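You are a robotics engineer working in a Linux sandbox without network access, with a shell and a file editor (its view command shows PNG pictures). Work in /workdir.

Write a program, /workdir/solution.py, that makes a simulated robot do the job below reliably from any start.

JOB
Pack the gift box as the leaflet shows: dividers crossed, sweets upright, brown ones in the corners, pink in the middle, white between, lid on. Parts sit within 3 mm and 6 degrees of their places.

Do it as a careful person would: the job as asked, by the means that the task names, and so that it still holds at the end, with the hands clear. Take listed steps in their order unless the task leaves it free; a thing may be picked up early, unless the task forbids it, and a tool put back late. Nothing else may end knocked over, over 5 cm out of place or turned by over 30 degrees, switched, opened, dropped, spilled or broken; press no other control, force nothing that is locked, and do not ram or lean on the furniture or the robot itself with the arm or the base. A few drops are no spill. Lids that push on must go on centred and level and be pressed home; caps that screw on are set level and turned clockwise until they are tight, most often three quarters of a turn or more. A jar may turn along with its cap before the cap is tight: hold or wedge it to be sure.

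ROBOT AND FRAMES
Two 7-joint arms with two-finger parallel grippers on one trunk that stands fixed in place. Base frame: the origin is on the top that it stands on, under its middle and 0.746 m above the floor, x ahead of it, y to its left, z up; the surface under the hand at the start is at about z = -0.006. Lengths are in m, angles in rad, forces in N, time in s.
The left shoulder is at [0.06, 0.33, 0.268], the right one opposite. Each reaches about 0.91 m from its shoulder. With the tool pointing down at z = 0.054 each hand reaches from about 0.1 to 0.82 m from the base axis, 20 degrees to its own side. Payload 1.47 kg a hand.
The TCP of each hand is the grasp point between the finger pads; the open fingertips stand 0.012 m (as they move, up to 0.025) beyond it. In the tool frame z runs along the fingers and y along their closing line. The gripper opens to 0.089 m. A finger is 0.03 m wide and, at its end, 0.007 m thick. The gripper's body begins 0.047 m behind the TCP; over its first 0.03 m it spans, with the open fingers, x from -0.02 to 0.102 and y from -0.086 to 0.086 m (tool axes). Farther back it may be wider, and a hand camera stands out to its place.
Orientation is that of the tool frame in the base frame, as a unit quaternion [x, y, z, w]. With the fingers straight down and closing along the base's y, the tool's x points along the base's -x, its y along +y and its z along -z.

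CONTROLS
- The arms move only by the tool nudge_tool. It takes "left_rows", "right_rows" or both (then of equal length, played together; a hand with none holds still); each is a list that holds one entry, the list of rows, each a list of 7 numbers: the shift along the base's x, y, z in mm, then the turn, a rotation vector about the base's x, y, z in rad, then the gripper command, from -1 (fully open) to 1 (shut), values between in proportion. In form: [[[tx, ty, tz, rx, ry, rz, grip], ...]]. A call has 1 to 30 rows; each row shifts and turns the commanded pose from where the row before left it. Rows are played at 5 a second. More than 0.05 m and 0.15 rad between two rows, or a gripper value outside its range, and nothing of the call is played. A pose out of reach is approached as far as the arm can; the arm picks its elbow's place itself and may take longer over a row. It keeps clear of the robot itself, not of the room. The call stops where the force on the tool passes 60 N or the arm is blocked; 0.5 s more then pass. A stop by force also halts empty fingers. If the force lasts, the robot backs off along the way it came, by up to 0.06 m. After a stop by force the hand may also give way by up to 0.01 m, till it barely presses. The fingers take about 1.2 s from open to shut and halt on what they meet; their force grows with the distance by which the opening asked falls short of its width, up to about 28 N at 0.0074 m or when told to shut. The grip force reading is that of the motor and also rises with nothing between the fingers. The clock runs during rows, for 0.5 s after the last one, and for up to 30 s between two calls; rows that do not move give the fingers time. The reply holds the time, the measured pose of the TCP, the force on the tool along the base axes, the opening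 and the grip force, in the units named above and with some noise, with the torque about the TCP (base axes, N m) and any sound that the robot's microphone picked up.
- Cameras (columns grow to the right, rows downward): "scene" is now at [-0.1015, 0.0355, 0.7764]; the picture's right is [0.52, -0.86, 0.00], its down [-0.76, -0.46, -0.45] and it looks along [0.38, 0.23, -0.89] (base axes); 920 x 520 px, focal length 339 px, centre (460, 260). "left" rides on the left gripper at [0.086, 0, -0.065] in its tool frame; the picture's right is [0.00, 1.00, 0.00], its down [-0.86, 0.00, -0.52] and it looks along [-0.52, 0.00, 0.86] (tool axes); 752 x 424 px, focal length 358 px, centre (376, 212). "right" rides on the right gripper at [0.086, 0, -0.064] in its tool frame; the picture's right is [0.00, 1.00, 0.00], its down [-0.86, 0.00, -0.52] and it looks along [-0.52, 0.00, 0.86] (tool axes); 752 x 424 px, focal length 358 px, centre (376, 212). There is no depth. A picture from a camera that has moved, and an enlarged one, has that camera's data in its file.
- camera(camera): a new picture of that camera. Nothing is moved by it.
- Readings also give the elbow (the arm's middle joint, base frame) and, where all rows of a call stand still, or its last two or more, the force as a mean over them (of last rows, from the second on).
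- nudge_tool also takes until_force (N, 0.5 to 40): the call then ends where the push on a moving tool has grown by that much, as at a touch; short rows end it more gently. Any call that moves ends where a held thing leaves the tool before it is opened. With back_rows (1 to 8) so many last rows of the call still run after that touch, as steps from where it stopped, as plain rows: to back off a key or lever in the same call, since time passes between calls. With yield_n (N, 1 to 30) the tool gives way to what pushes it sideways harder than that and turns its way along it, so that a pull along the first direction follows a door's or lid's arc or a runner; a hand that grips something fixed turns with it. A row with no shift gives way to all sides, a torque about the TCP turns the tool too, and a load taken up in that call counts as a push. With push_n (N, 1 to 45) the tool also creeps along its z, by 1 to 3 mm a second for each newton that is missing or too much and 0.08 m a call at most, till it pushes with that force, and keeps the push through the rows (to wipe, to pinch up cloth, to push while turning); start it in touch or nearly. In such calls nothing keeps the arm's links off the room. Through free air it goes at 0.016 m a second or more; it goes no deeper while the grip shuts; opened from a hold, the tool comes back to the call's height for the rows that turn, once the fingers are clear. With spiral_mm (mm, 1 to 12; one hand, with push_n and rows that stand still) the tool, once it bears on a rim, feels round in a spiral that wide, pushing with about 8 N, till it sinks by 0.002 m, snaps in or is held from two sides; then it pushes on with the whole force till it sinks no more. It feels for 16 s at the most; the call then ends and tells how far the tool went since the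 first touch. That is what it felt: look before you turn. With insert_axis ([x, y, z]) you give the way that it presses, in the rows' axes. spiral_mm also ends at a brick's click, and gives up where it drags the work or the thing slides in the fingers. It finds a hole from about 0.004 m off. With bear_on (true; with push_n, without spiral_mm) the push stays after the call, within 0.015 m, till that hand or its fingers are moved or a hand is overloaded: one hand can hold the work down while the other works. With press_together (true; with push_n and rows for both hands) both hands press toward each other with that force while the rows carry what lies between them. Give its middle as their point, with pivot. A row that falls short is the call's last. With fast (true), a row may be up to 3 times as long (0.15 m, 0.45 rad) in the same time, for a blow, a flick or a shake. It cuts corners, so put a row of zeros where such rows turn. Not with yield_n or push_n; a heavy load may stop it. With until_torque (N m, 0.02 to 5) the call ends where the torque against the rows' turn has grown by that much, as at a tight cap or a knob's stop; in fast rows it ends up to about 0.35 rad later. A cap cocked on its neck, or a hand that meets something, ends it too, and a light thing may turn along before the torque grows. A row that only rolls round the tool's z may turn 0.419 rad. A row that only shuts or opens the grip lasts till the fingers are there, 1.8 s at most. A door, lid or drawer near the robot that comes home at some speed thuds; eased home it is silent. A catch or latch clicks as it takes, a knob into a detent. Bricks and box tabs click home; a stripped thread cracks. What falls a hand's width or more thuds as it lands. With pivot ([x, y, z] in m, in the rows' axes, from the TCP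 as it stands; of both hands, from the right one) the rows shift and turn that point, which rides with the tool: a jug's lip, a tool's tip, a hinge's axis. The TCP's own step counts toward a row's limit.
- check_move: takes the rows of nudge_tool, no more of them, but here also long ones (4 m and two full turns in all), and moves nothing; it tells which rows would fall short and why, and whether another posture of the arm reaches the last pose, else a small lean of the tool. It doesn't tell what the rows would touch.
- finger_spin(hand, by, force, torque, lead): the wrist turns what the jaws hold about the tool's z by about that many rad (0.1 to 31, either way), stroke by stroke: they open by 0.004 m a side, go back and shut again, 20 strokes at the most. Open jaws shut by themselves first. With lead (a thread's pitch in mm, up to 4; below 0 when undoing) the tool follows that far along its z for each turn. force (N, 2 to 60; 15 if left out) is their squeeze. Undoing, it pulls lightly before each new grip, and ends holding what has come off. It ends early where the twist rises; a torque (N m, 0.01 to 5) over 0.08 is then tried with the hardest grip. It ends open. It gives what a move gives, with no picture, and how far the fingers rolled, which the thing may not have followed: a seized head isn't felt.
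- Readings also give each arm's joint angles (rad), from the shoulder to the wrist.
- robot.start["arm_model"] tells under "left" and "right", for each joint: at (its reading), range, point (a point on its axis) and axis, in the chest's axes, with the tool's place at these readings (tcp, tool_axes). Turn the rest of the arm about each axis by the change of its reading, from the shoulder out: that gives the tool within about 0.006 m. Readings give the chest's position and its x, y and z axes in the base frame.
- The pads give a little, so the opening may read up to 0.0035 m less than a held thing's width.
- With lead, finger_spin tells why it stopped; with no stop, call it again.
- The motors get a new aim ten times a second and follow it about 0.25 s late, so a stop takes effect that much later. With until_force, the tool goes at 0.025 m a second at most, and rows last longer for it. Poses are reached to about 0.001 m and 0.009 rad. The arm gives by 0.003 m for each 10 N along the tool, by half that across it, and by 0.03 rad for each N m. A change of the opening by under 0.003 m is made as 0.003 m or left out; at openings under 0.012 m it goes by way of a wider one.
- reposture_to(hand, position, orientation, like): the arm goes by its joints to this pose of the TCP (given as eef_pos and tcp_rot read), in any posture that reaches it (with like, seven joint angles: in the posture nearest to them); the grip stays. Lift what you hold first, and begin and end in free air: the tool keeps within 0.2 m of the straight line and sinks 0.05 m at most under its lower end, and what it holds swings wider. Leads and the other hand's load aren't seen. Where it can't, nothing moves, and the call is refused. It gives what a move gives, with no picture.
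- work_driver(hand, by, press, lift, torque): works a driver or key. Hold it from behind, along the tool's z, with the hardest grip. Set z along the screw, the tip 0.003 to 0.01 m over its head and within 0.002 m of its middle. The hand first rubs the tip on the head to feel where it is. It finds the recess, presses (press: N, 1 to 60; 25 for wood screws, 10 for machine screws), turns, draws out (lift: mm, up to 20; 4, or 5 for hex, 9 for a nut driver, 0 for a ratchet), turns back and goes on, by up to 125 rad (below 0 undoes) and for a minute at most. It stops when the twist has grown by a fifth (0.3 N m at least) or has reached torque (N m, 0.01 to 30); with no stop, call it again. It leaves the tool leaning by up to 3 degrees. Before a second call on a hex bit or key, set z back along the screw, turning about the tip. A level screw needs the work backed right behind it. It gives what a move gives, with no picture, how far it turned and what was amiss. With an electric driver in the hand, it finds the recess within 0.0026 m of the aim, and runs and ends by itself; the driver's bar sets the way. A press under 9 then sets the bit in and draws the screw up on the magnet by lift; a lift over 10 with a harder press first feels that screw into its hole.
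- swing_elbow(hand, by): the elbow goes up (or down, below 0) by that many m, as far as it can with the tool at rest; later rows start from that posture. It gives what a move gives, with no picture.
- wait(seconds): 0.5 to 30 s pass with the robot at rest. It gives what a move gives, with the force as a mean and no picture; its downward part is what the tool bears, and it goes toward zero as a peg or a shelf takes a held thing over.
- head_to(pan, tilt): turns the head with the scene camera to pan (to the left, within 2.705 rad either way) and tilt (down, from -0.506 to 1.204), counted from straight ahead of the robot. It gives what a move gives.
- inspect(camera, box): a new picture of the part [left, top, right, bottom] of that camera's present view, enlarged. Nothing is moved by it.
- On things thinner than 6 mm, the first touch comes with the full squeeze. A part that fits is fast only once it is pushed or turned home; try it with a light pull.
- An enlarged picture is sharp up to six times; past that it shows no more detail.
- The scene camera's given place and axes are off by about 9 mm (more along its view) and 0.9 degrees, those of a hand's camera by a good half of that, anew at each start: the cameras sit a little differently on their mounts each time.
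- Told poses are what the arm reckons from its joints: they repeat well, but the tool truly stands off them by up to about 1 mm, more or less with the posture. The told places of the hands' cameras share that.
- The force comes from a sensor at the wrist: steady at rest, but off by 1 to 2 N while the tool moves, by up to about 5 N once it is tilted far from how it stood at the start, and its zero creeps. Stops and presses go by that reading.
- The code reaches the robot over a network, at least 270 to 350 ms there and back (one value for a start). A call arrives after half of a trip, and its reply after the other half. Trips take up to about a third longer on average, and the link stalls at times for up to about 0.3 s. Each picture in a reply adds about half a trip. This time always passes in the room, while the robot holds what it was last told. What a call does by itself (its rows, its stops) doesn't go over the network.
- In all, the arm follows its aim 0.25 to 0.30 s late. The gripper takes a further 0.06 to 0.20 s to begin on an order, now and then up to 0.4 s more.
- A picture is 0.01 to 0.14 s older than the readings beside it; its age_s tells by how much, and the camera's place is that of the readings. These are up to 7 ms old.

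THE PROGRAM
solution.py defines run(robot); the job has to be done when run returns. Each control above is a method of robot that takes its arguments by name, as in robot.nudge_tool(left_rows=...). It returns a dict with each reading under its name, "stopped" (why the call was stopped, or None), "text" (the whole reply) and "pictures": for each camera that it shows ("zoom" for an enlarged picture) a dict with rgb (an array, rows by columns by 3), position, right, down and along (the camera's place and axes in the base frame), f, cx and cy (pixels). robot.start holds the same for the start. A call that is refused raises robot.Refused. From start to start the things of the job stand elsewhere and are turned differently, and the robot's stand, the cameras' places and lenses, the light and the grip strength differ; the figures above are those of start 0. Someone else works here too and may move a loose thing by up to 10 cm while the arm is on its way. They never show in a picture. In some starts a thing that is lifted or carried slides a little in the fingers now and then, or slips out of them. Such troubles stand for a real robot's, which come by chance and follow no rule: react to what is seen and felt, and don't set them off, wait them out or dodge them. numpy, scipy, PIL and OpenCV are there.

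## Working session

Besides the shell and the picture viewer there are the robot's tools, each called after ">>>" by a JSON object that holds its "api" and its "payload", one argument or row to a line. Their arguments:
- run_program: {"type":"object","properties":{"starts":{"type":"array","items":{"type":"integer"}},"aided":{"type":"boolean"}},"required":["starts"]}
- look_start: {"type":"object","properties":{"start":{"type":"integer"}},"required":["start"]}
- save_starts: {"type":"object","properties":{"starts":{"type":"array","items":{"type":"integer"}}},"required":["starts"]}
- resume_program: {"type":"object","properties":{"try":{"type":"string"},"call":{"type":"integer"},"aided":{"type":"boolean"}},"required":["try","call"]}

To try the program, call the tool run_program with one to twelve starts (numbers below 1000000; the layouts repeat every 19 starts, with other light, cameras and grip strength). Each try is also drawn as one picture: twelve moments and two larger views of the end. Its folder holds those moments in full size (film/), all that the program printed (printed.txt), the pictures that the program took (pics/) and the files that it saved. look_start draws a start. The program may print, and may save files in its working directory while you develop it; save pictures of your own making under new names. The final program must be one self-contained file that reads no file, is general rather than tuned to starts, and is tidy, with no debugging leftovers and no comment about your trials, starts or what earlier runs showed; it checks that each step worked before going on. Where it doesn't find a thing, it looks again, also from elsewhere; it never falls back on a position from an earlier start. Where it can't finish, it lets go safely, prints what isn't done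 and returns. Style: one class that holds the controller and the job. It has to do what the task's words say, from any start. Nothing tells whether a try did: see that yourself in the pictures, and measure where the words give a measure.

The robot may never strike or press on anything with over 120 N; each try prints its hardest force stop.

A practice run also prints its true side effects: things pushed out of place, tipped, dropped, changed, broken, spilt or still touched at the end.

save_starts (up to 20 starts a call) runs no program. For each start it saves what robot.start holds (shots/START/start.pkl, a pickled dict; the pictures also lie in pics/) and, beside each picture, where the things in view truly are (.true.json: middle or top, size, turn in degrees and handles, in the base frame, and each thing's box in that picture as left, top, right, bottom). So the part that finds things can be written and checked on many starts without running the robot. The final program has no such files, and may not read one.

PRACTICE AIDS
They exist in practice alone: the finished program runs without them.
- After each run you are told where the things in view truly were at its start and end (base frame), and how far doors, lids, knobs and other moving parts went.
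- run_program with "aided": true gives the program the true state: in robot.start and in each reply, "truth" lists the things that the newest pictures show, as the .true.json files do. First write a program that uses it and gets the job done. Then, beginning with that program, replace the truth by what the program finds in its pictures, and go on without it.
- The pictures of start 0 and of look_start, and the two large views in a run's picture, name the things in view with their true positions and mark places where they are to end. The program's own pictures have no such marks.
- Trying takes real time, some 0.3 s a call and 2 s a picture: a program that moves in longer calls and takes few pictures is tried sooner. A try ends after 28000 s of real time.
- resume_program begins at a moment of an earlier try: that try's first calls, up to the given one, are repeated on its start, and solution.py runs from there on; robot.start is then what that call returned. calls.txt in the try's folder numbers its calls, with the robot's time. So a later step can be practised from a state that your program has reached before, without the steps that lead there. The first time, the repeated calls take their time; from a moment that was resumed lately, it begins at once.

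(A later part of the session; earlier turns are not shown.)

View /workdir/pics/m.png

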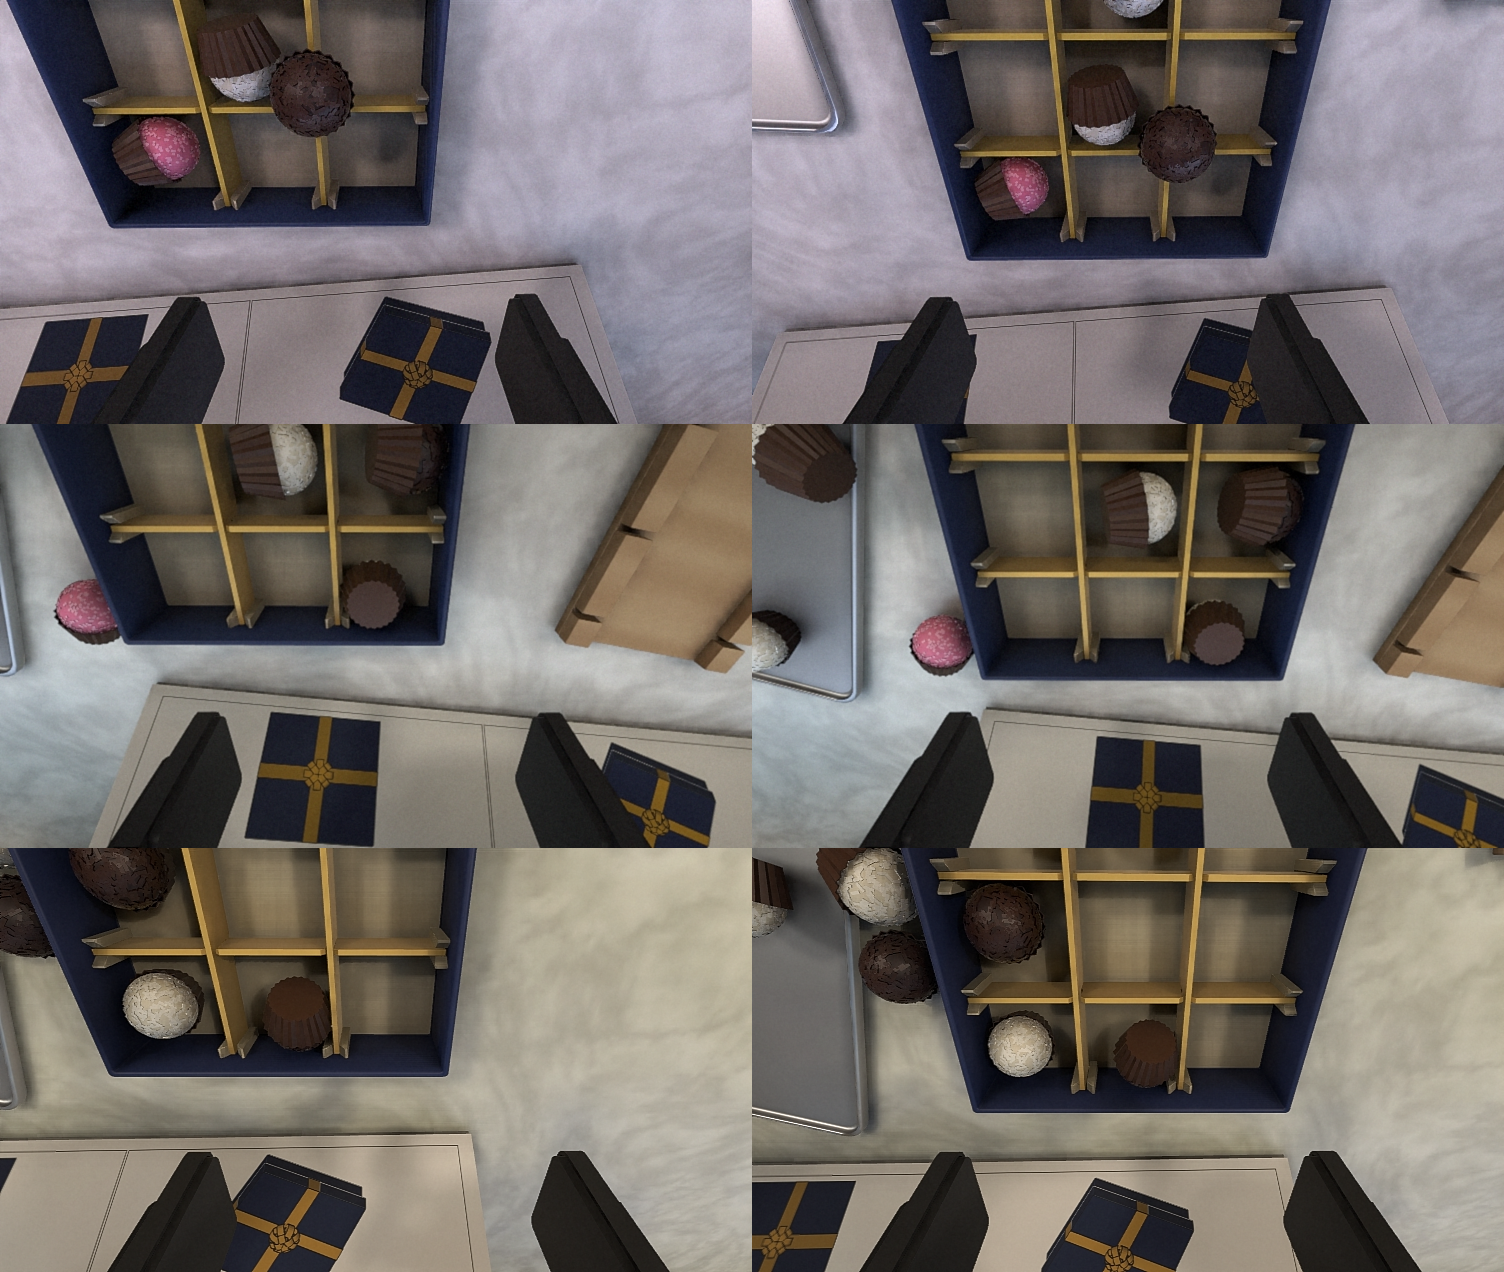

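```bash
cd /workdir && wc -l dev/*.py && cat dev/vision.py
```

```text
    61 dev/ba.py
    56 dev/ba2.py
    40 dev/base.py
    67 dev/collect.py
    95 dev/debug.py
     8 dev/ed.py
   524 dev/job.py
   477 dev/job_v1.py
    17 dev/lg.py
    29 dev/m1.py
     9 dev/m2.py
    11 dev/mont.py
     6 dev/q.py
    11 dev/show.py
    20 dev/t3.py
    15 dev/t4.py
    24 dev/t5.py
    20 dev/tc.py
    26 dev/tc2.py
    19 dev/tcal.py
    25 dev/th.py
    28 dev/tv.py
   549 dev/vision.py
     1 dev/x1.py
    31 dev/x2.py
    19 dev/x3.py
    26 dev/x4.py
    11 dev/x5.py
    22 dev/x6.py
    22 dev/x7.py
    20 dev/x8.py
  2289 total
"""Packs the gift box: crossed dividers, nine sweets by colour, then the lid.

A thing's pose is [x, y, z, yaw, pitch, roll] in the base frame. Things are found by
matching templates in top views and measured by fitting their outlines to edges.
"""
from itertools import product
from types import SimpleNamespace

import cv2
import numpy as np
from scipy.ndimage import gaussian_filter1d
from scipy.optimize import least_squares
from scipy.spatial.transform import Rotation

MM = 0.001
QUARTER = np.pi / 2

# The box and the lid are measured from the middle of their foot.
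BOX_OUTER, BOX_INNER, BOX_TOP, BOX_FLOOR = 75 * MM, 71.8 * MM, 39.5 * MM, 4 * MM
CELL = 48 * MM
LID_HALF, LID_TOP, RIBBON_HALF, BOW_WIDTH = 79 * MM, 20.5 * MM, 9 * MM, 37.6 * MM
# A divider is measured from its middle, a sweet from the middle of its ball.
DIVIDER_HALF = np.array([71, 1, 11]) * MM
DIVIDER_IN_RACK = 17 * MM
BALL, CUP_RIM, CUP_FOOT = 14.6 * MM, 16 * MM, 11.3 * MM
RIM_BELOW, FOOT_BELOW = 1.8 * MM, 16.6 * MM
TRAY_FLOOR = 4.3 * MM


# ---------------------------------------------------------------- geometry

def turned(yaw, pitch=0.0, roll=0.0):
    return Rotation.from_euler("ZYX", [yaw, pitch, roll]).as_matrix()


def placed(pose, points):
    """Points of a thing's own frame in the base frame."""
    return pose[:3] + np.asarray(points) @ turned(*pose[3:]).T


def within(pose, points):
    """Points of the base frame in a thing's own frame."""
    return (np.asarray(points) - pose[:3]) @ turned(*pose[3:])


def pose_of(x=0.0, y=0.0, z=0.0, yaw=0.0, pitch=0.0, roll=0.0):
    return np.array([x, y, z, yaw, pitch, roll], float)


def joined(*poses):
    """The last pose in the frame that the first is given in; each is given in the one before."""
    place, turn = np.zeros(3), np.eye(3)
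    for pose in poses:
        place, turn = place + turn @ pose[:3], turn @ turned(*pose[3:])
    return np.r_[place, Rotation.from_matrix(turn).as_euler("ZYX")]


def inverse(pose):
    return np.r_[within(pose, np.zeros(3)), Rotation.from_matrix(turned(*pose[3:]).T).as_euler("ZYX")]


def raised(pose, by):
    return pose + pose_of(z=by)


def wrapped(angle, period=2 * np.pi):
    return (angle + period / 2) % period - period / 2


def unit(vectors):
    return vectors / (np.linalg.norm(vectors, axis=-1, keepdims=True) + 1e-12)


def apart(a, b):
    return float(np.hypot(a[0] - b[0], a[1] - b[1]))


def project(view, points, lens=None):
    """Pixels of points. A lens holds the camera's shift, turn and focal length error."""
    lens = view.lens if lens is None else lens
    local = ((points - view.origin) @ view.axes - lens[:3]) @ cv2.Rodrigues(lens[3:6])[0]
    depth = np.maximum(local[..., 2:], 1e-3)
    return local[..., :2] / depth * view.focal * (1 + lens[6]) + view.centre


def eye(view):
    return view.origin + view.axes @ view.lens[:3]


def seen_from(pose, view):
    """The same view, with its camera given in a pose's frame."""
    moved = {"origin": within(pose, view.origin), "axes": turned(*pose[3:]).T @ view.axes}
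    return SimpleNamespace(**{**vars(view), **moved})


def in_sight(view, pixels):
    """Which pixels lie within the picture and are not hidden by the fingers."""
    column, row = np.moveaxis(pixels.round().clip(0, np.array(view.clear.shape[::-1]) - 1).astype(int), -1, 0)
    return view.clear[row, column] > 0


def hide_fingers(view, hand, opening):
    """Marks what the fingers of the hand that carries the camera hide."""
    shortfall = np.interp(opening / MM, [30, 45, 60, 89], [0, 1.5, 4, 13])
    for way, (half, thickness, start) in product((-1, 1), ((16.5, 8, 1), (11, 16, 8), (12, 22, 32))):
        corners = product((-half, half), way * (opening / MM / 2 + np.array([-0.5, thickness])),
                          shortfall + np.array([start, 65]))
        pixels = project(view, placed(hand, np.array(list(corners)) * MM))
        cv2.fillConvexPoly(view.clear, cv2.convexHull(pixels.round().astype(np.int32)), 0)


# ---------------------------------------------------------------- colours

def make_view(picture, lens):
    """A picture with its camera, balanced so that the bright greys come out as 1."""
    rgb = np.asarray(picture["rgb"], np.float32)
    some = rgb[::4, ::4].reshape(-1, 3) + 1
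    some = some[some.sum(1) >= np.percentile(some.sum(1), 40)]
    some = some[some.min(1) >= np.median(some.min(1))]
    axes = np.array([picture["right"], picture["down"], picture["along"]], float).T
    return SimpleNamespace(
        rgb=rgb / np.median(some, axis=0), lens=lens, focal=picture["f"],
        clear=np.pad(np.ones(np.array(rgb.shape[:2]) - 4, np.uint8), 2),
        origin=np.array(picture["position"], float),
        axes=Rotation.from_matrix(axes).as_matrix(),
        centre=np.array([picture["cx"], picture["cy"]]) - 0.5)


def sample(image, pixels):
    pixels = pixels.astype(np.float32)
    return cv2.remap(image, pixels[..., 0], pixels[..., 1], cv2.INTER_LINEAR,
                     borderMode=cv2.BORDER_REPLICATE)


def ramp(value, zero, one):
    return np.clip((value - zero) / (one - zero), 0, 1)


def lightness(rgb):
    return (rgb[..., 0] + rgb[..., 1]) / 2


def yellowness(rgb):
    return 1.5 * rgb[..., 1] - rgb[..., 2] - 0.5 * rgb[..., 0]


def navy(rgb):
    light = lightness(rgb)
    return ramp((rgb[..., 2] - light) / (rgb[..., 2] + 0.05), 0.08, 0.25) * ramp(light, 0.75, 0.55)


def gold(rgb):
    return ramp(yellowness(rgb) / (np.minimum(rgb[..., 1], 0.8) + 0.08), 0.13, 0.25)


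def pink(rgb):
    red = (rgb[..., 0] - rgb[..., 1]) / (rgb[..., 0] + 0.3)
    return ramp(red, 0.17, 0.27) * ramp(rgb[..., 2] / (rgb[..., 1] + 0.01), 0.85, 1.0)


def brown(rgb):
    return ramp(lightness(rgb), 0.55, 0.4) * ramp((rgb[..., 0] + 0.02) / (rgb[..., 2] + 0.02), 0.9, 1.15)


# ---------------------------------------------------------------- outlines
# An outline holds, for each sample: the point, the way along the edge and the way out.

def edge(start, end, outward, count):
    start, end = np.asarray(start, float), np.asarray(end, float)
    points = np.linspace(start, end, count)
    return np.stack(np.broadcast_arrays(points, unit(end - start), np.asarray(outward, float)), 1)


def seen_edge(start, end, body, viewer, count):
    """An edge whose way out leads, as the viewer sees it, away from the point `body`."""
    start, end = np.asarray(start, float), np.asarray(end, float)
    across = unit(np.cross(end - start, start - viewer))
    return edge(start, end, across * np.sign(across @ (start - body)), count)


def on_four_sides(side_outline, viewer):
    turns = [turned(k * QUARTER) for k in range(4)]
    return np.concatenate([part @ turn.T for turn in turns for part in side_outline(viewer @ turn)])


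def box_outline(viewer):
    def line(half, z, way):
        return edge([half, -0.93 * half, z], [half, 0.93 * half, z], [way, 0, 0], 28)

    def side(viewer):
        return [line(BOX_OUTER, 0 if viewer[0] > BOX_OUTER else BOX_TOP, 1),
                line(BOX_INNER, BOX_TOP - 1.2 * MM if viewer[0] > BOX_INNER else BOX_FLOOR, -1)]
    return on_four_sides(side, viewer)


def lid_outline(viewer):
    def side(viewer):
        z = 0.5 * MM if viewer[0] > LID_HALF else LID_TOP
        for way in (-1, 1):
            yield edge([LID_HALF, way * 13 * MM, z], [LID_HALF, way * 75 * MM, z], [1, 0, 0], 14)
            yield edge([30 * MM, way * RIBBON_HALF, LID_TOP], [75 * MM, way * RIBBON_HALF, LID_TOP],
                       [0, -way, 0], 8)
    return on_four_sides(side, viewer)


def divider_outline(viewer):
    """The edges between a face that looks at the viewer and one that looks away, and the top corners."""
    parts = []
    for along, count in ((0, 30), (1, 3), (2, 6)):
        first, second = [axis for axis in range(3) if axis != along]
        for a, b in ((-1, -1), (-1, 1), (1, -1), (1, 1)):
            facing = a * viewer[first] > DIVIDER_HALF[first], b * viewer[second] > DIVIDER_HALF[second]
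            if facing[0] != facing[1] or (along == 1 and facing[1]):
                ends = np.zeros((2, 3))
                ends[:, first], ends[:, second] = a, b
                ends[:, along] = np.array([-1, 1]) * (1 - 2.2 / count)
                parts.append(seen_edge(*(ends * DIVIDER_HALF), np.zeros(3), viewer, count))
    return np.concatenate(parts)


def round_outline(viewer, points_for):
    """The outline of a sweet, whose points follow from the normals that graze its ball."""
    sight = unit(viewer)
    first = unit(np.cross(sight, [0.31, 0.95, 0.02]))
    angles = np.linspace(0, 2 * np.pi, 60, endpoint=False)[:, None]
    outward = np.cos(angles) * first + np.sin(angles) * np.cross(sight, first)
    grazing = unit(outward + sight * BALL / np.linalg.norm(viewer))
    return np.stack([points_for(grazing, unit(grazing * [1, 1, 0])), np.cross(sight, outward), outward], 1)


def hull_outline(viewer):
    """The hull of a sweet's ball and its paper cup."""
    def points_for(grazing, level):
        options = np.array([BALL * grazing, CUP_RIM * level - [0, 0, RIM_BELOW],
                            CUP_FOOT * level - [0, 0, FOOT_BELOW]])
        return options[(options * grazing).sum(2).argmax(0), np.arange(len(level))]
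    return round_outline(viewer, points_for)


def ball_outline(viewer):
    """What the paper cup leaves to be seen of a sweet's ball."""
    def points_for(grazing, level):
        covered = BALL * grazing[:, 2:] < -RIM_BELOW
        return np.where(covered, BALL * level - [0, 0, RIM_BELOW], BALL * grazing)
    return round_outline(viewer, points_for)


def finger_outline(opening):
    """The fingertips, from the middle of their ends, with the camera toward -x."""
    parts = []
    for way in (-1, 1):
        scale, pad = np.array([1, way, 1]) * MM, [0, way * opening / 2, 0]
        for start, end, outward in (([-15.4, 2.9, 2.6], [-15.4, 5.7, 2.6], [-1, 0, 0]),
                                    ([-15.4, 7, 4.5], [-15.4, 7, 14], [0, way, 0]),
                                    ([-11, -0.45, 3.2], [11, -0.45, 3.2], [0, -way, 0])):
            parts.append(edge(start * scale + pad, end * scale + pad, outward, 10))
    return np.concatenate(parts)


# A contrast rates how much each place along a line across the outline looks like its edge.

def navy_contrast(slope, inner):
    cool = ramp(inner[..., 0] / (inner[..., 2] + 0.02), 1.35, 1.1) * ramp(lightness(inner), 0.75, 0.55)
    return (2 * slope[..., 0] - 1.2 * slope[..., 2]) * cool


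def gold_contrast(slope, inner):
    return -2.5 * yellowness(slope) * ramp(gold(inner), 0.0, 0.3)


def black_contrast(slope, inner):
    return lightness(slope) * ramp(lightness(inner), 0.55, 0.35)


def brown_contrast(slope, inner):
    return (slope[..., 2] - 0.4 * slope[..., 0]) / (0.5 * lightness(inner) + 0.15) * ramp(brown(inner), 0.0, 0.5)


def white_contrast(slope, inner):
    return np.maximum(-lightness(slope), 0.5 * lightness(slope)) * ramp(lightness(inner), 0.25, 0.45)


def pink_contrast(slope, inner):
    return (2 * slope[..., 1] - 1.5 * slope[..., 0] - 0.5 * slope[..., 2]) * 1.5 * ramp(pink(inner), 0.0, 0.3)


BOX = SimpleNamespace(outline=box_outline, contrast=navy_contrast)
LID = SimpleNamespace(outline=lid_outline, contrast=navy_contrast)
DIVIDER = SimpleNamespace(outline=divider_outline, contrast=gold_contrast)
SWEETS = {"brown": SimpleNamespace(outline=hull_outline, contrast=brown_contrast),
          "white": SimpleNamespace(outline=ball_outline, contrast=white_contrast),
          "pink": SimpleNamespace(outline=ball_outline, contrast=pink_contrast)}


# ---------------------------------------------------------------- fitting

def match(view, model, pose, reach):
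    """Finds the edges of the picture that lie within `reach` of a thing's outline."""
    local = model.outline(within(pose, eye(view)))
    pixels, ahead, beyond = (project(view, placed(pose, local[:, 0] + step * MM))
                             for step in (0, local[:, 1], local[:, 2]))
    along = unit(ahead - pixels)
    normal = along[:, ::-1] * [-1, 1]
    normal *= np.sign(((beyond - pixels) * normal).sum(1))[:, None]
    scale = view.focal / np.linalg.norm(pose[:3] - eye(view))
    span = max(2.0, reach * scale)
    steps = np.arange(-np.ceil(span) - 3, np.ceil(span) + 3.1, 0.5)
    lines = pixels[:, None] + steps[:, None] * normal[:, None]
    profile = np.mean([sample(view.rgb, lines + k * along[:, None]) for k in (-1.5, -0.5, 0.5, 1.5)], 0)
    slope = gaussian_filter1d(profile, 1.8, axis=1, order=1) * 2
    inner = np.roll(gaussian_filter1d(profile, 1.5, axis=1), 4, axis=1)
    strength = model.contrast(slope, inner)
    peaks = (strength >= np.roll(strength, 1, 1)) & (strength > np.roll(strength, -1, 1))
    nearness = (abs(steps) <= span) * (1 - 0.5 * (steps / span) ** 2)
    rated = strength * peaks * nearness * in_sight(view, lines)
    best = rated.argmax(1).clip(1, len(steps) - 2)
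    before, top, after = (strength[np.arange(len(best)), best + k] for k in (-1, 0, 1))
    offset = steps[best] + 0.25 * (before - after) / np.minimum(before - 2 * top + after, -1e-9)
    found = rated.max(1) > 0.015
    return SimpleNamespace(
        view=view, points=local[found, 0], normal=normal[found], offset=offset[found], span=span,
        pixels=(pixels + offset[:, None] * normal)[found], scale=scale,
        shown=int(in_sight(view, pixels).sum()), total=len(local))


def misses(edges, pose, lens=None):
    """How far the matched edges lie from the outline, in units of their usual scatter."""
    pixels = project(edges.view, placed(pose, edges.points), lens)
    return ((pixels - edges.pixels) * edges.normal).sum(1) / (edges.span / 4)


def solve(residuals, guess, prior, spread, robust=True):
    """Robust least squares, drawn toward the prior. A spread of zero holds a value fixed."""
    free = spread > 0

    def full(steps):
        values = prior.copy()
        values[free] += steps * spread[free]
        return values

    def terms(steps):
        errors = residuals(full(steps))
        return np.r_[np.sign(errors) * np.sqrt(np.log1p(errors ** 2)) if robust else errors, steps]
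    start = (guess - prior)[free] / spread[free]
    return full(least_squares(terms, start, max_nfev=12, ftol=1e-4).x)


def fit(views, model, prior, spread, reach=6 * MM):
    """The pose that fits the views best, and the share of the outline that bears it out."""
    prior, spread = np.array(prior, float), np.array(spread, float)
    pose = prior
    for share in (1, 0.6, 0.3, 0.15, 0.1):
        matches = [match(view, model, pose, max(reach * share, 1.2 * MM)) for view in views]
        pose = solve(lambda p: np.concatenate([misses(m, p) for m in matches]), pose, prior, spread)
    return pose, min(support(view, model, pose) for view in views)


def best_fit(view, model, guesses, spread, reach):
    return max((fit([view], model, guess, spread, reach) for guess in guesses), key=lambda result: result[1])


def support(view, model, pose):
    edges = match(view, model, pose, 1.2 * MM)
    close = abs(edges.offset) < max(1.0, 0.8 * MM * edges.scale)
    return close.sum() / max(edges.shown, 0.6 * edges.total)


def fit_lens(views, box, fingers, opening):
    """A hand camera's errors, the box's pose and whether the views agree. The last shows the fingers."""
    jaws = SimpleNamespace(outline=lambda viewer: finger_outline(opening), contrast=black_contrast)
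    prior = np.r_[np.zeros(7), box]
    spread = np.r_[[5 * MM] * 3, [0.012] * 3, 0.015, 0.02, 0.02, 0.02, 0.1, 0, 0]
    values = prior
    poses = [fit([view], BOX, box, [0.01, 0.01, 0.01, 0.03, 0.01, 0.01])[0] for view in views]
    shifts = np.array(list(product((-10, -5, 0, 5, 10), (-10, -5, 0, 5, 10), (-10, 0, 10)))) * MM
    guesses = [fingers + pose_of(*shift) for shift in shifts @ views[-1].axes.T]
    tips, _ = best_fit(views[-1], jaws, guesses, [10 * MM] * 3 + [0.012, 0, 0], 4 * MM)
    for reach in (1.2 * MM, 1.2 * MM, 0.6 * MM):
        matches = [match(view, BOX, pose, reach) for view, pose in zip(views, poses)]
        held = match(views[-1], jaws, tips, reach)
        values = solve(lambda v: np.concatenate([misses(m, v[7:], v[:7]) for m in matches]
                                                + [misses(held, fingers, v[:7])]),
                       values, prior, spread, robust=values is not prior)
        poses, tips = [values[7:]] * len(views), fingers
        for view in views:
            view.lens = values[:7]
    agreed = all(support(view, BOX, values[7:]) > 0.5 for view in views) and support(views[-1], jaws, fingers) > 0.8
    return values[:7], values[7:], agreed


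# ---------------------------------------------------------------- searching

def top_view(view, area, z, step):
    """The picture laid onto the level plane at height z, and where it covers that."""
    xs, ys = (np.arange(area[k] - area[2], area[k] + area[2], step) for k in (0, 1))
    points = np.stack(np.broadcast_arrays(xs[:, None], ys[None, :], z), -1)
    pixels = project(view, points)
    blur = 0.4 * step * view.focal / np.linalg.norm(eye(view) - [area[0], area[1], z])
    rgb = sample(cv2.GaussianBlur(view.rgb, (0, 0), max(blur, 0.5)), pixels)
    return SimpleNamespace(rgb=rgb, covered=in_sight(view, pixels), points=points)


def summits(score, count, radius, least):
    """Indices of the highest places of a map that lie at least `radius` cells apart."""
    score = score.astype(np.float32)
    for _ in range(count):
        row, column = np.unravel_index(score.argmax(), score.shape)
        if score[row, column] < least:
            return
        yield row, column
        cv2.circle(score, (int(column), int(row)), int(radius), -1.0, -1)


def scan(view, area, z, colour, template, yaws, count, step=2 * MM):
    """Poses where a template, given as weighted regions, best matches a colour's map."""
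    top = top_view(view, area, z, step)
    image = (colour(top.rgb) * top.covered).astype(np.float32)
    ticks = np.arange(-round(0.13 / step), round(0.13 / step) + 1) * step
    scores = []
    for yaw in yaws:
        x = np.cos(yaw) * ticks[:, None] + np.sin(yaw) * ticks[None, :]
        y = np.cos(yaw) * ticks[None, :] - np.sin(yaw) * ticks[:, None]
        kernel = sum(weight * region / region.sum() for weight, region in template(abs(x) / MM, abs(y) / MM))
        scores.append(cv2.filter2D(image, -1, kernel.astype(np.float32), borderType=cv2.BORDER_CONSTANT))
    best = np.argmax(scores, axis=0)
    return [np.r_[top.points[at], yaws[best[at]], 0, 0]
            for at in summits(np.max(scores, axis=0), count, 0.028 / step, 0.15)]


def box_template(x, y):
    ring = np.maximum(x, y)
    return ((1, (ring > 70) & (ring < 75)), (-0.6, (ring > 77) & (ring < 86)), (-0.8, ring < 50))


def lid_template(x, y):
    ring, cross = np.maximum(x, y), np.minimum(x, y)
    return ((1, (ring < 78) & (cross > 11)), (-0.5, (ring > 81) & (ring < 91)), (-0.7, (ring < 78) & (cross < 8)))


def divider_template(x, y):
    return ((1, (x < 70) & (y < 1.5)), (-0.8, (x < 70) & (y > 5) & (y < 9)), (-0.4, (x > 74) & (x < 88) & (y < 4)))


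TABLE_AREA = (0.3, 0.12, 0.6)
LEVEL = [0.02, 0.02, 0.008, 0.2, 0, 0]
SLIDING = [0.02, 0.02, 0, 0.2, 0, 0]


def find_square(view, area, table, model):
    """The pose of the box or the lid in the area (x, y, half width), or None."""
    template, height = (box_template, BOX_TOP) if model is BOX else (lid_template, LID_TOP)
    yaws = np.arange(0, QUARTER, np.radians(5))
    for guess in scan(view, area, table + height, navy, template, yaws, 3):
        for z in (table, table - 10 * MM, table + 10 * MM):
            pose, _ = fit([view], model, np.r_[guess[:2], z, guess[3:]], LEVEL, 10 * MM)
            pose, share = fit([view], model, pose, LEVEL, 3 * MM)
            if share > 0.45:
                return pose
    return None


def slid_to_gold(view, pose):
    """A divider's pose, slid along its length until its top edge covers the most gold."""
    ticks = np.arange(-151, 152) * MM
    pixels = project(view, placed(pose, np.outer(ticks, [1, 0, 0]) + [0, 0, DIVIDER_HALF[2] - 0.5 * MM]))
    rgb = sample(view.rgb, pixels[None])[0]
    votes = (2 * ramp(gold(rgb), 0, 0.6) - 1) * (in_sight(view, pixels) & (lightness(rgb) > 0.3))
    sums = np.convolve(votes, np.ones(143), "valid")
    return joined(pose, pose_of(np.median(ticks[71:-71][sums > sums.max() - 0.5])))


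def slid_to_corners(view, pose, reach):
    """A divider's pose, slid along its length until the gold drops off most at its corners."""
    shifts = np.arange(-reach, reach, 0.1 * MM)
    score = 0
    for end, level in product((-1, 1), (-1, 1)):
        corners = DIVIDER_HALF * [end, 0, level * 0.97] + np.outer(shifts, [1, 0, 0])
        pixels = project(view, placed(pose, [corners + [way * end * 0.5 * MM, 0, 0] for way in (-1, 1)]))
        inside, outside = yellowness(sample(view.rgb, pixels)).clip(0)
        score += np.sqrt((inside - outside).clip(0.01)) * in_sight(view, pixels[1, len(shifts) // 2])
    return joined(pose, pose_of(shifts[np.argmax(gaussian_filter1d(score, 3) - abs(shifts))]))


def find_dividers(view, area, z, spread):
    """The poses of the dividers that stand in the area with their middle at about z."""
    found = []
    yaws = np.arange(0, np.pi, np.radians(2))
    for guess in scan(view, area, z + 8 * MM, gold, divider_template, yaws, 10, 1.5 * MM):
        guess[2] = z
        guess[[0, 1, 3]] = fit([view], DIVIDER, guess, SLIDING, 8 * MM)[0][[0, 1, 3]]
        pose, _ = fit([view], DIVIDER, slid_to_gold(view, guess), spread, 4 * MM)
        pose, share = fit([view], DIVIDER, slid_to_corners(view, pose, 5 * MM), spread, 1.2 * MM)
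        beside = [[x, y, -DIVIDER_HALF[2]] for x in np.linspace(-0.06, 0.06, 13) for y in (-0.025, 0.025)]
        if share > 0.6 and navy(sample(view.rgb, project(view, placed(pose, [beside])))).mean() < 0.25:
            found.append((share, pose))
    kept = []
    for share, pose in sorted(found, key=lambda item: -item[0]):
        if all(abs(within(other, pose[:3])[1]) > 0.012 or apart(other, pose) > 0.12 for other in kept):
            kept.append(pose)
    return kept


def notch_depth(view, pose):
    """How plainly a divider's top edge is broken where the slots belong."""
    def colours(xs):
        points = [[[way * x * MM, 0, DIVIDER_HALF[2] - down * MM] for x in xs for down in (0, 0.5, 1)]
                  for way in (-1, 1)]
        return np.log(sample(view.rgb, project(view, placed(pose, points))).mean(1) + 0.05)
    plain = colours((16, 18, 30, 32))
    return max(np.linalg.norm(colours((x - 0.7, x, x + 0.7)) - plain, axis=1).mean() for x in (22.5, 24, 25.5))


def sweet_kind(view, pose):
    """'pink', 'white' or 'brown' by the colour of the ball's cap, or None."""
    cap = unit(unit(within(pose, eye(view))) + [0, 0, 0.6])
    grid = np.mgrid[-1:1:5j, -1:1:5j, -1:1:5j].reshape(3, -1).T
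    rgb = sample(view.rgb, project(view, placed(pose, BALL * unit(cap + 0.4 * grid)))[None])[0]
    plain = (1 - gold(rgb)) * (1 - navy(rgb)) * (1 - pink(rgb))
    shares = {"pink": pink(rgb).mean(),
              "white": (plain * (lightness(rgb) > 0.5)).mean(),
              "brown": (plain * brown(rgb) * (rgb[:, 0] > 1.08 * rgb[:, 1])).mean()}
    kind = max(shares, key=shares.get)
    return kind if shares[kind] > 0.5 else None


def find_sweets(view, area, z, count=14):
    """(kind, pose, support) of the upright sweets in the area with their middle at about z."""
    step = 1.5 * MM
    top = top_view(view, area, z, step)
    image = cv2.GaussianBlur(np.log(top.rgb + 0.15), (0, 0), 0.7)
    slopes = np.gradient(image, axis=(0, 1))
    score = np.zeros(image.shape[:2], np.float32)
    angles = np.linspace(0, 2 * np.pi, 20, endpoint=False)
    for cos, sin in zip(np.cos(angles), np.sin(angles)):
        across = np.linalg.norm(cos * slopes[0] + sin * slopes[1], axis=2)
        along = np.linalg.norm(cos * slopes[1] - sin * slopes[0], axis=2)
        rim = ramp(across - 1.5 * along, 0.02, 0.15) * top.covered
        score += np.max([np.roll(rim, (-round(r * cos), -round(r * sin)), (0, 1))
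                         for r in np.array([14.5, 16, 17.5, 19]) * MM / step], axis=0) / len(angles)
    found = []
    for at in summits(score, count, 0.025 / step, 0.5):
        guess = np.r_[top.points[at], 0, 0, 0]
        kind = sweet_kind(view, guess)
        if kind is None:
            continue
        pose, share = fit([view], SWEETS[kind], guess, [0.01, 0.01, 0.001, 0, 0, 0], 4 * MM)
        if share > 0.5:
            found.append(SimpleNamespace(kind=kind, pose=pose, share=share))
    return sorted(found, key=lambda sweet: -sweet.share)
```

```bash
cd /workdir && cat dev/debug.py dev/lg.py dev/build.sh dev/dbg.sh dev/show.py dev/ed.py
```

```text
# ================= debug tail
import sys, pickle, traceback
np.set_printoptions(precision=2, suppress=True, linewidth=200)
_LOG = []
_OUT = open('debug.txt', 'w'); _print = print
def print(*a, **k):
    _print(*a, file=_OUT, flush=True, **k)
    if str(a[0]).startswith(('Traceback', 'RESULT')): _print(*a)
    if str(a[0]).startswith('Not done'): _print(a[0])
def _p(p): return None if p is None else np.r_[p[:3] * 1000, np.degrees(p[3:])].round(1).tolist()
_fit = fit
def fit(views, model, prior, spread, *a, **k):
    r = _fit(views, model, prior, spread, *a, **k)
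    fr = sys._getframe(1)
    if fr.f_code.co_qualname.startswith('BoxPacker'):
        name = [n for n, m in dict(BOX=BOX, LID=LID, DIV=DIVIDER, **SWEETS).items() if m is model] or ['?']
        print('    fit', fr.f_code.co_name, name[0], _p(r[0]), 'd', _p(r[0] - prior), round(float(r[1]), 2))
        _LOG[-1].setdefault('fits', []).append((name[0], np.array(prior), r[0], views[0].origin, views[0].axes))
    return r
_bf = best_fit
def best_fit(view, model, guesses, *a):
    r = _bf(view, model, guesses, *a); fr = sys._getframe(1)
    if 'self' in fr.f_locals:
        name = [n for n, m in dict(BOX=BOX, LID=LID, DIV=DIVIDER, **SWEETS).items() if m is model] or ['?']
        print('    fit', fr.f_code.co_name, name[0], _p(r[0]), 'd', _p(r[0] - guesses[0]), round(float(r[1]), 2))
        _LOG[-1].setdefault('fits', []).append((name[0], np.array(guesses[0]), r[0], view.origin, view.axes))
    return r
_fl = fit_lens
def fit_lens(*a):
    r = _fl(*a); print('    lens', _p(r[0][:6]), round(r[0][6], 4), _p(r[1]), r[2]); return r
class _Robot:
    def __init__(s, r): s.r = r; s.start = r.start; s.Refused = r.Refused; s.n = 0; s.job = None
    def __getattr__(s, name):
        def call(**k):
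            s.n += 1
            r = getattr(s.r, name)(**k)
            if r.get('pictures'):
                fr = sys._getframe(2); cam = k.get('camera'); j = s.job
                e = dict(n=s.n, cam=cam, where=fr.f_code.co_name, line=fr.f_lineno, truth=r.get('truth'), lens=j.lens.get(cam), box=j.box, table=j.table,
                         hand=j.hand_pose(cam) if cam in SIDE else None, opening=j.opening(cam) if cam in SIDE else None)
                _LOG.append(e); print('   look', len(_LOG) - 1, 'call', s.n, cam, e['where'])
            if name == 'nudge_tool' and 'short' in r['text']: print('   FELL call', s.n, [l for l in r['text'].split('\n') if 'short' in l][0][:260])
            if r.get('stopped') and 'as much as was asked' not in r['stopped']:
                print('   STOPPED call', s.n, r['stopped'])
            if name == 'check_move' and 'every row' not in r['text']: print('   check', list(k), r['text'][:130].replace('\n', ' '))
            for line in r['text'].split('\n'):
                if 'sound' in line or 'heard' in line or 'thud' in line: print('   SOUND call', s.n, line)
            return r
        return call
def _rel(truth):
    box = [t for t in truth or [] if t['name'] == 'gift box']
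    if not box: return 'no truth'
    b = pose_of(*box[0]['centre'][:2], box[0]['foot_top_z'][0], wrapped(np.radians(box[0]['yaw']), QUARTER)); out = []
    for t in truth:
        p = within(b, t['centre']) * 1000; z = round((t['foot_top_z'][0] - b[2]) * 1000); n = t['name'].split()[-1 if 'sweet' not in t['name'] else 0][:4]
        if n in ('box', 'leaf'): continue
        if abs(p[:2]).max() > 75:
            if t['tilt'] > 3: out.append('%s@%s t%d!' % (n, t['centre'], t['tilt']))
            continue
        e = wrapped(p[:2], 48 if 'sweet' in t['name'] else 24)
        out.append('%s %.1f z%d%s' % (n, np.hypot(*e), z, ' t%d' % t['tilt'] if t['tilt'] else ''))
    return '; '.join(out)
def _wrap(name):
    f = getattr(BoxPacker, name)
    def g(self, *a, **k):
        if name in _TOP: print('>>', name, [x for x in a if isinstance(x, (str, tuple, bool))], 'call', self.robot.n, 't', self.readings['time_s'])
        r = f(self, *a, **k)
        if name == 'choose' and r: print('  plan', r.hand, _p(r.thing), _p(r.grip), _p(r.place))
        elif name == 'drive':
            if not r and 'until_force' not in k: print('   SHORT call', self.robot.n, a[0], _p(a[1]), _p(self.hand_pose(a[0])))
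        elif name == 'feel':
            if r: print('   touch call', self.robot.n, _p(self.hand_pose(a[0]) - a[1])[:3], self.readings[a[0] + '_ft_force'], self.readings[a[0] + '_moment'])
        elif name == 'settle':
            e = self.hand_pose(a[0]) - a[1]; e[3] = wrapped(e[3]); print('    settle', _p(e), 'jaw %.1f/%.1f' % (self.opening(a[0]) * 1000, self.readings[a[0] + '_grasp_force']))
        elif name == 'set_jaw': print('    jaw %.1f -> %.1f/%.1f' % (a[1] * 1000, self.opening(a[0]) * 1000, self.readings[a[0] + '_grasp_force']))
        elif name == 'trouble_with':
            if r: print('RESULT trouble', a[0].__name__, [x for x in a[1:] if isinstance(x, (str, tuple, bool))], 'call', self.robot.n, r)
        elif name == 'attempt' and _LOG: print('   TRUTH', _rel(_LOG[-1]['truth']))
        return r
    g.__name__ = name
    setattr(BoxPacker, name, g)
_TOP = [n for n in vars(BoxPacker) if n.split('_')[0] in ('pack', 'put', 'calibrate', 'take', 'line', 'recover', 'stand', 'centre', 'lower', 'press', 'check', 'fetch', 'nudge')]
for _n in _TOP + ['choose', 'drive', 'settle', 'feel', 'set_jaw', 'trouble_with', 'attempt']: _wrap(_n)
def run(robot):
    r = _Robot(robot); r.job = BoxPacker(r)
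    try:
        _main(r.job)
    except Exception:
        print(traceback.format_exc())
    print('END t', r.job.readings['time_s'], 'calls', r.n)
    pickle.dump(_LOG, open('log.pkl', 'wb'))
def _main(job):
    job.work()
import pickle,glob,json,sys,time
from vision import *
import vision
from tv import overlay,err
np.set_printoptions(precision=2,suppress=True,linewidth=200)
def P(p): return None if p is None else np.r_[p[:3]*1000,np.degrees(p[3:])].round(1).tolist()
class Run:
    def __init__(s,pat):
        s.d=sorted(glob.glob('runs/'+pat))[-1]; s.log=pickle.load(open(s.d+'/log.pkl','rb'))
        s.fs=[f for f in sorted(glob.glob(s.d+'/pics/*.png'),key=lambda f:int(f.split('/')[-1].split('_')[0])) if '/000_' not in f][-len(s.log):]
    def pic(s,i):
        j=json.load(open(s.fs[i][:-3]+'json')); j['rgb']=cv2.imread(s.fs[i])[...,::-1]; return j
    def view(s,i):
        e=s.log[i]; l=e['lens']; v=make_view(s.pic(i),np.zeros(7) if l is None else l)
        if l is not None: hide_fingers(v,e['hand'],e['opening'])
        return v
def runs(pat): return [Run(d[5:]) for d in sorted(glob.glob('runs/'+pat)) if glob.glob(d+'/log.pkl')]
#!/bin/sh
# build.sh [extra files...]: vision + job + extras -> solution.py
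cd /workdir && cat dev/vision.py dev/job.py "$@" > solution.py && python -m py_compile solution.py && rm -rf __pycache__ && wc -l solution.py
#!/bin/sh
sed 's/, 0.0, 0.0\]/]/g; s/,//g; s/\.0\b//g' $(ls -d /workdir/runs/$1 | tail -1)/debug.txt
# show.py RUN idx... : montage of looks by log index (half size with -h)
import sys,glob,cv2,numpy as np
a=sys.argv[1:]; half='-h' in a; a=[x for x in a if x!='-h']
d=sorted(glob.glob('runs/'+a[0]))[-1]
fs=[f for f in sorted(glob.glob(d+'/pics/*.png'),key=lambda f:int(f.split('/')[-1].split('_')[0])) if '/000_' not in f]
ims=[]
for i in a[1:]:
    im=cv2.resize(cv2.imread(fs[int(i)]),(500,282) if half else (752,424),interpolation=cv2.INTER_AREA); cv2.putText(im,i,(4,16),0,.5,(0,255,255),1); ims.append(im)
n=3 if half else min(2,len(ims))
while len(ims)%n: ims.append(ims[0]*0)
cv2.imwrite('pics/m.png',np.vstack([np.hstack(ims[i:i+n]) for i in range(0,len(ims),n)]))
def edit(path, *pairs):
    s = open(path).read()
    for a, b in zip(pairs[::2], pairs[1::2]):
        if isinstance(a, tuple):
            i = s.index(a[0]); j = s.index(a[1], i + 1); s = s[:i] + b + s[j:]
        else:
            assert s.count(a) == 1, (s.count(a), a); s = s.replace(a, b)
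    open(path, 'w').write(s)
```

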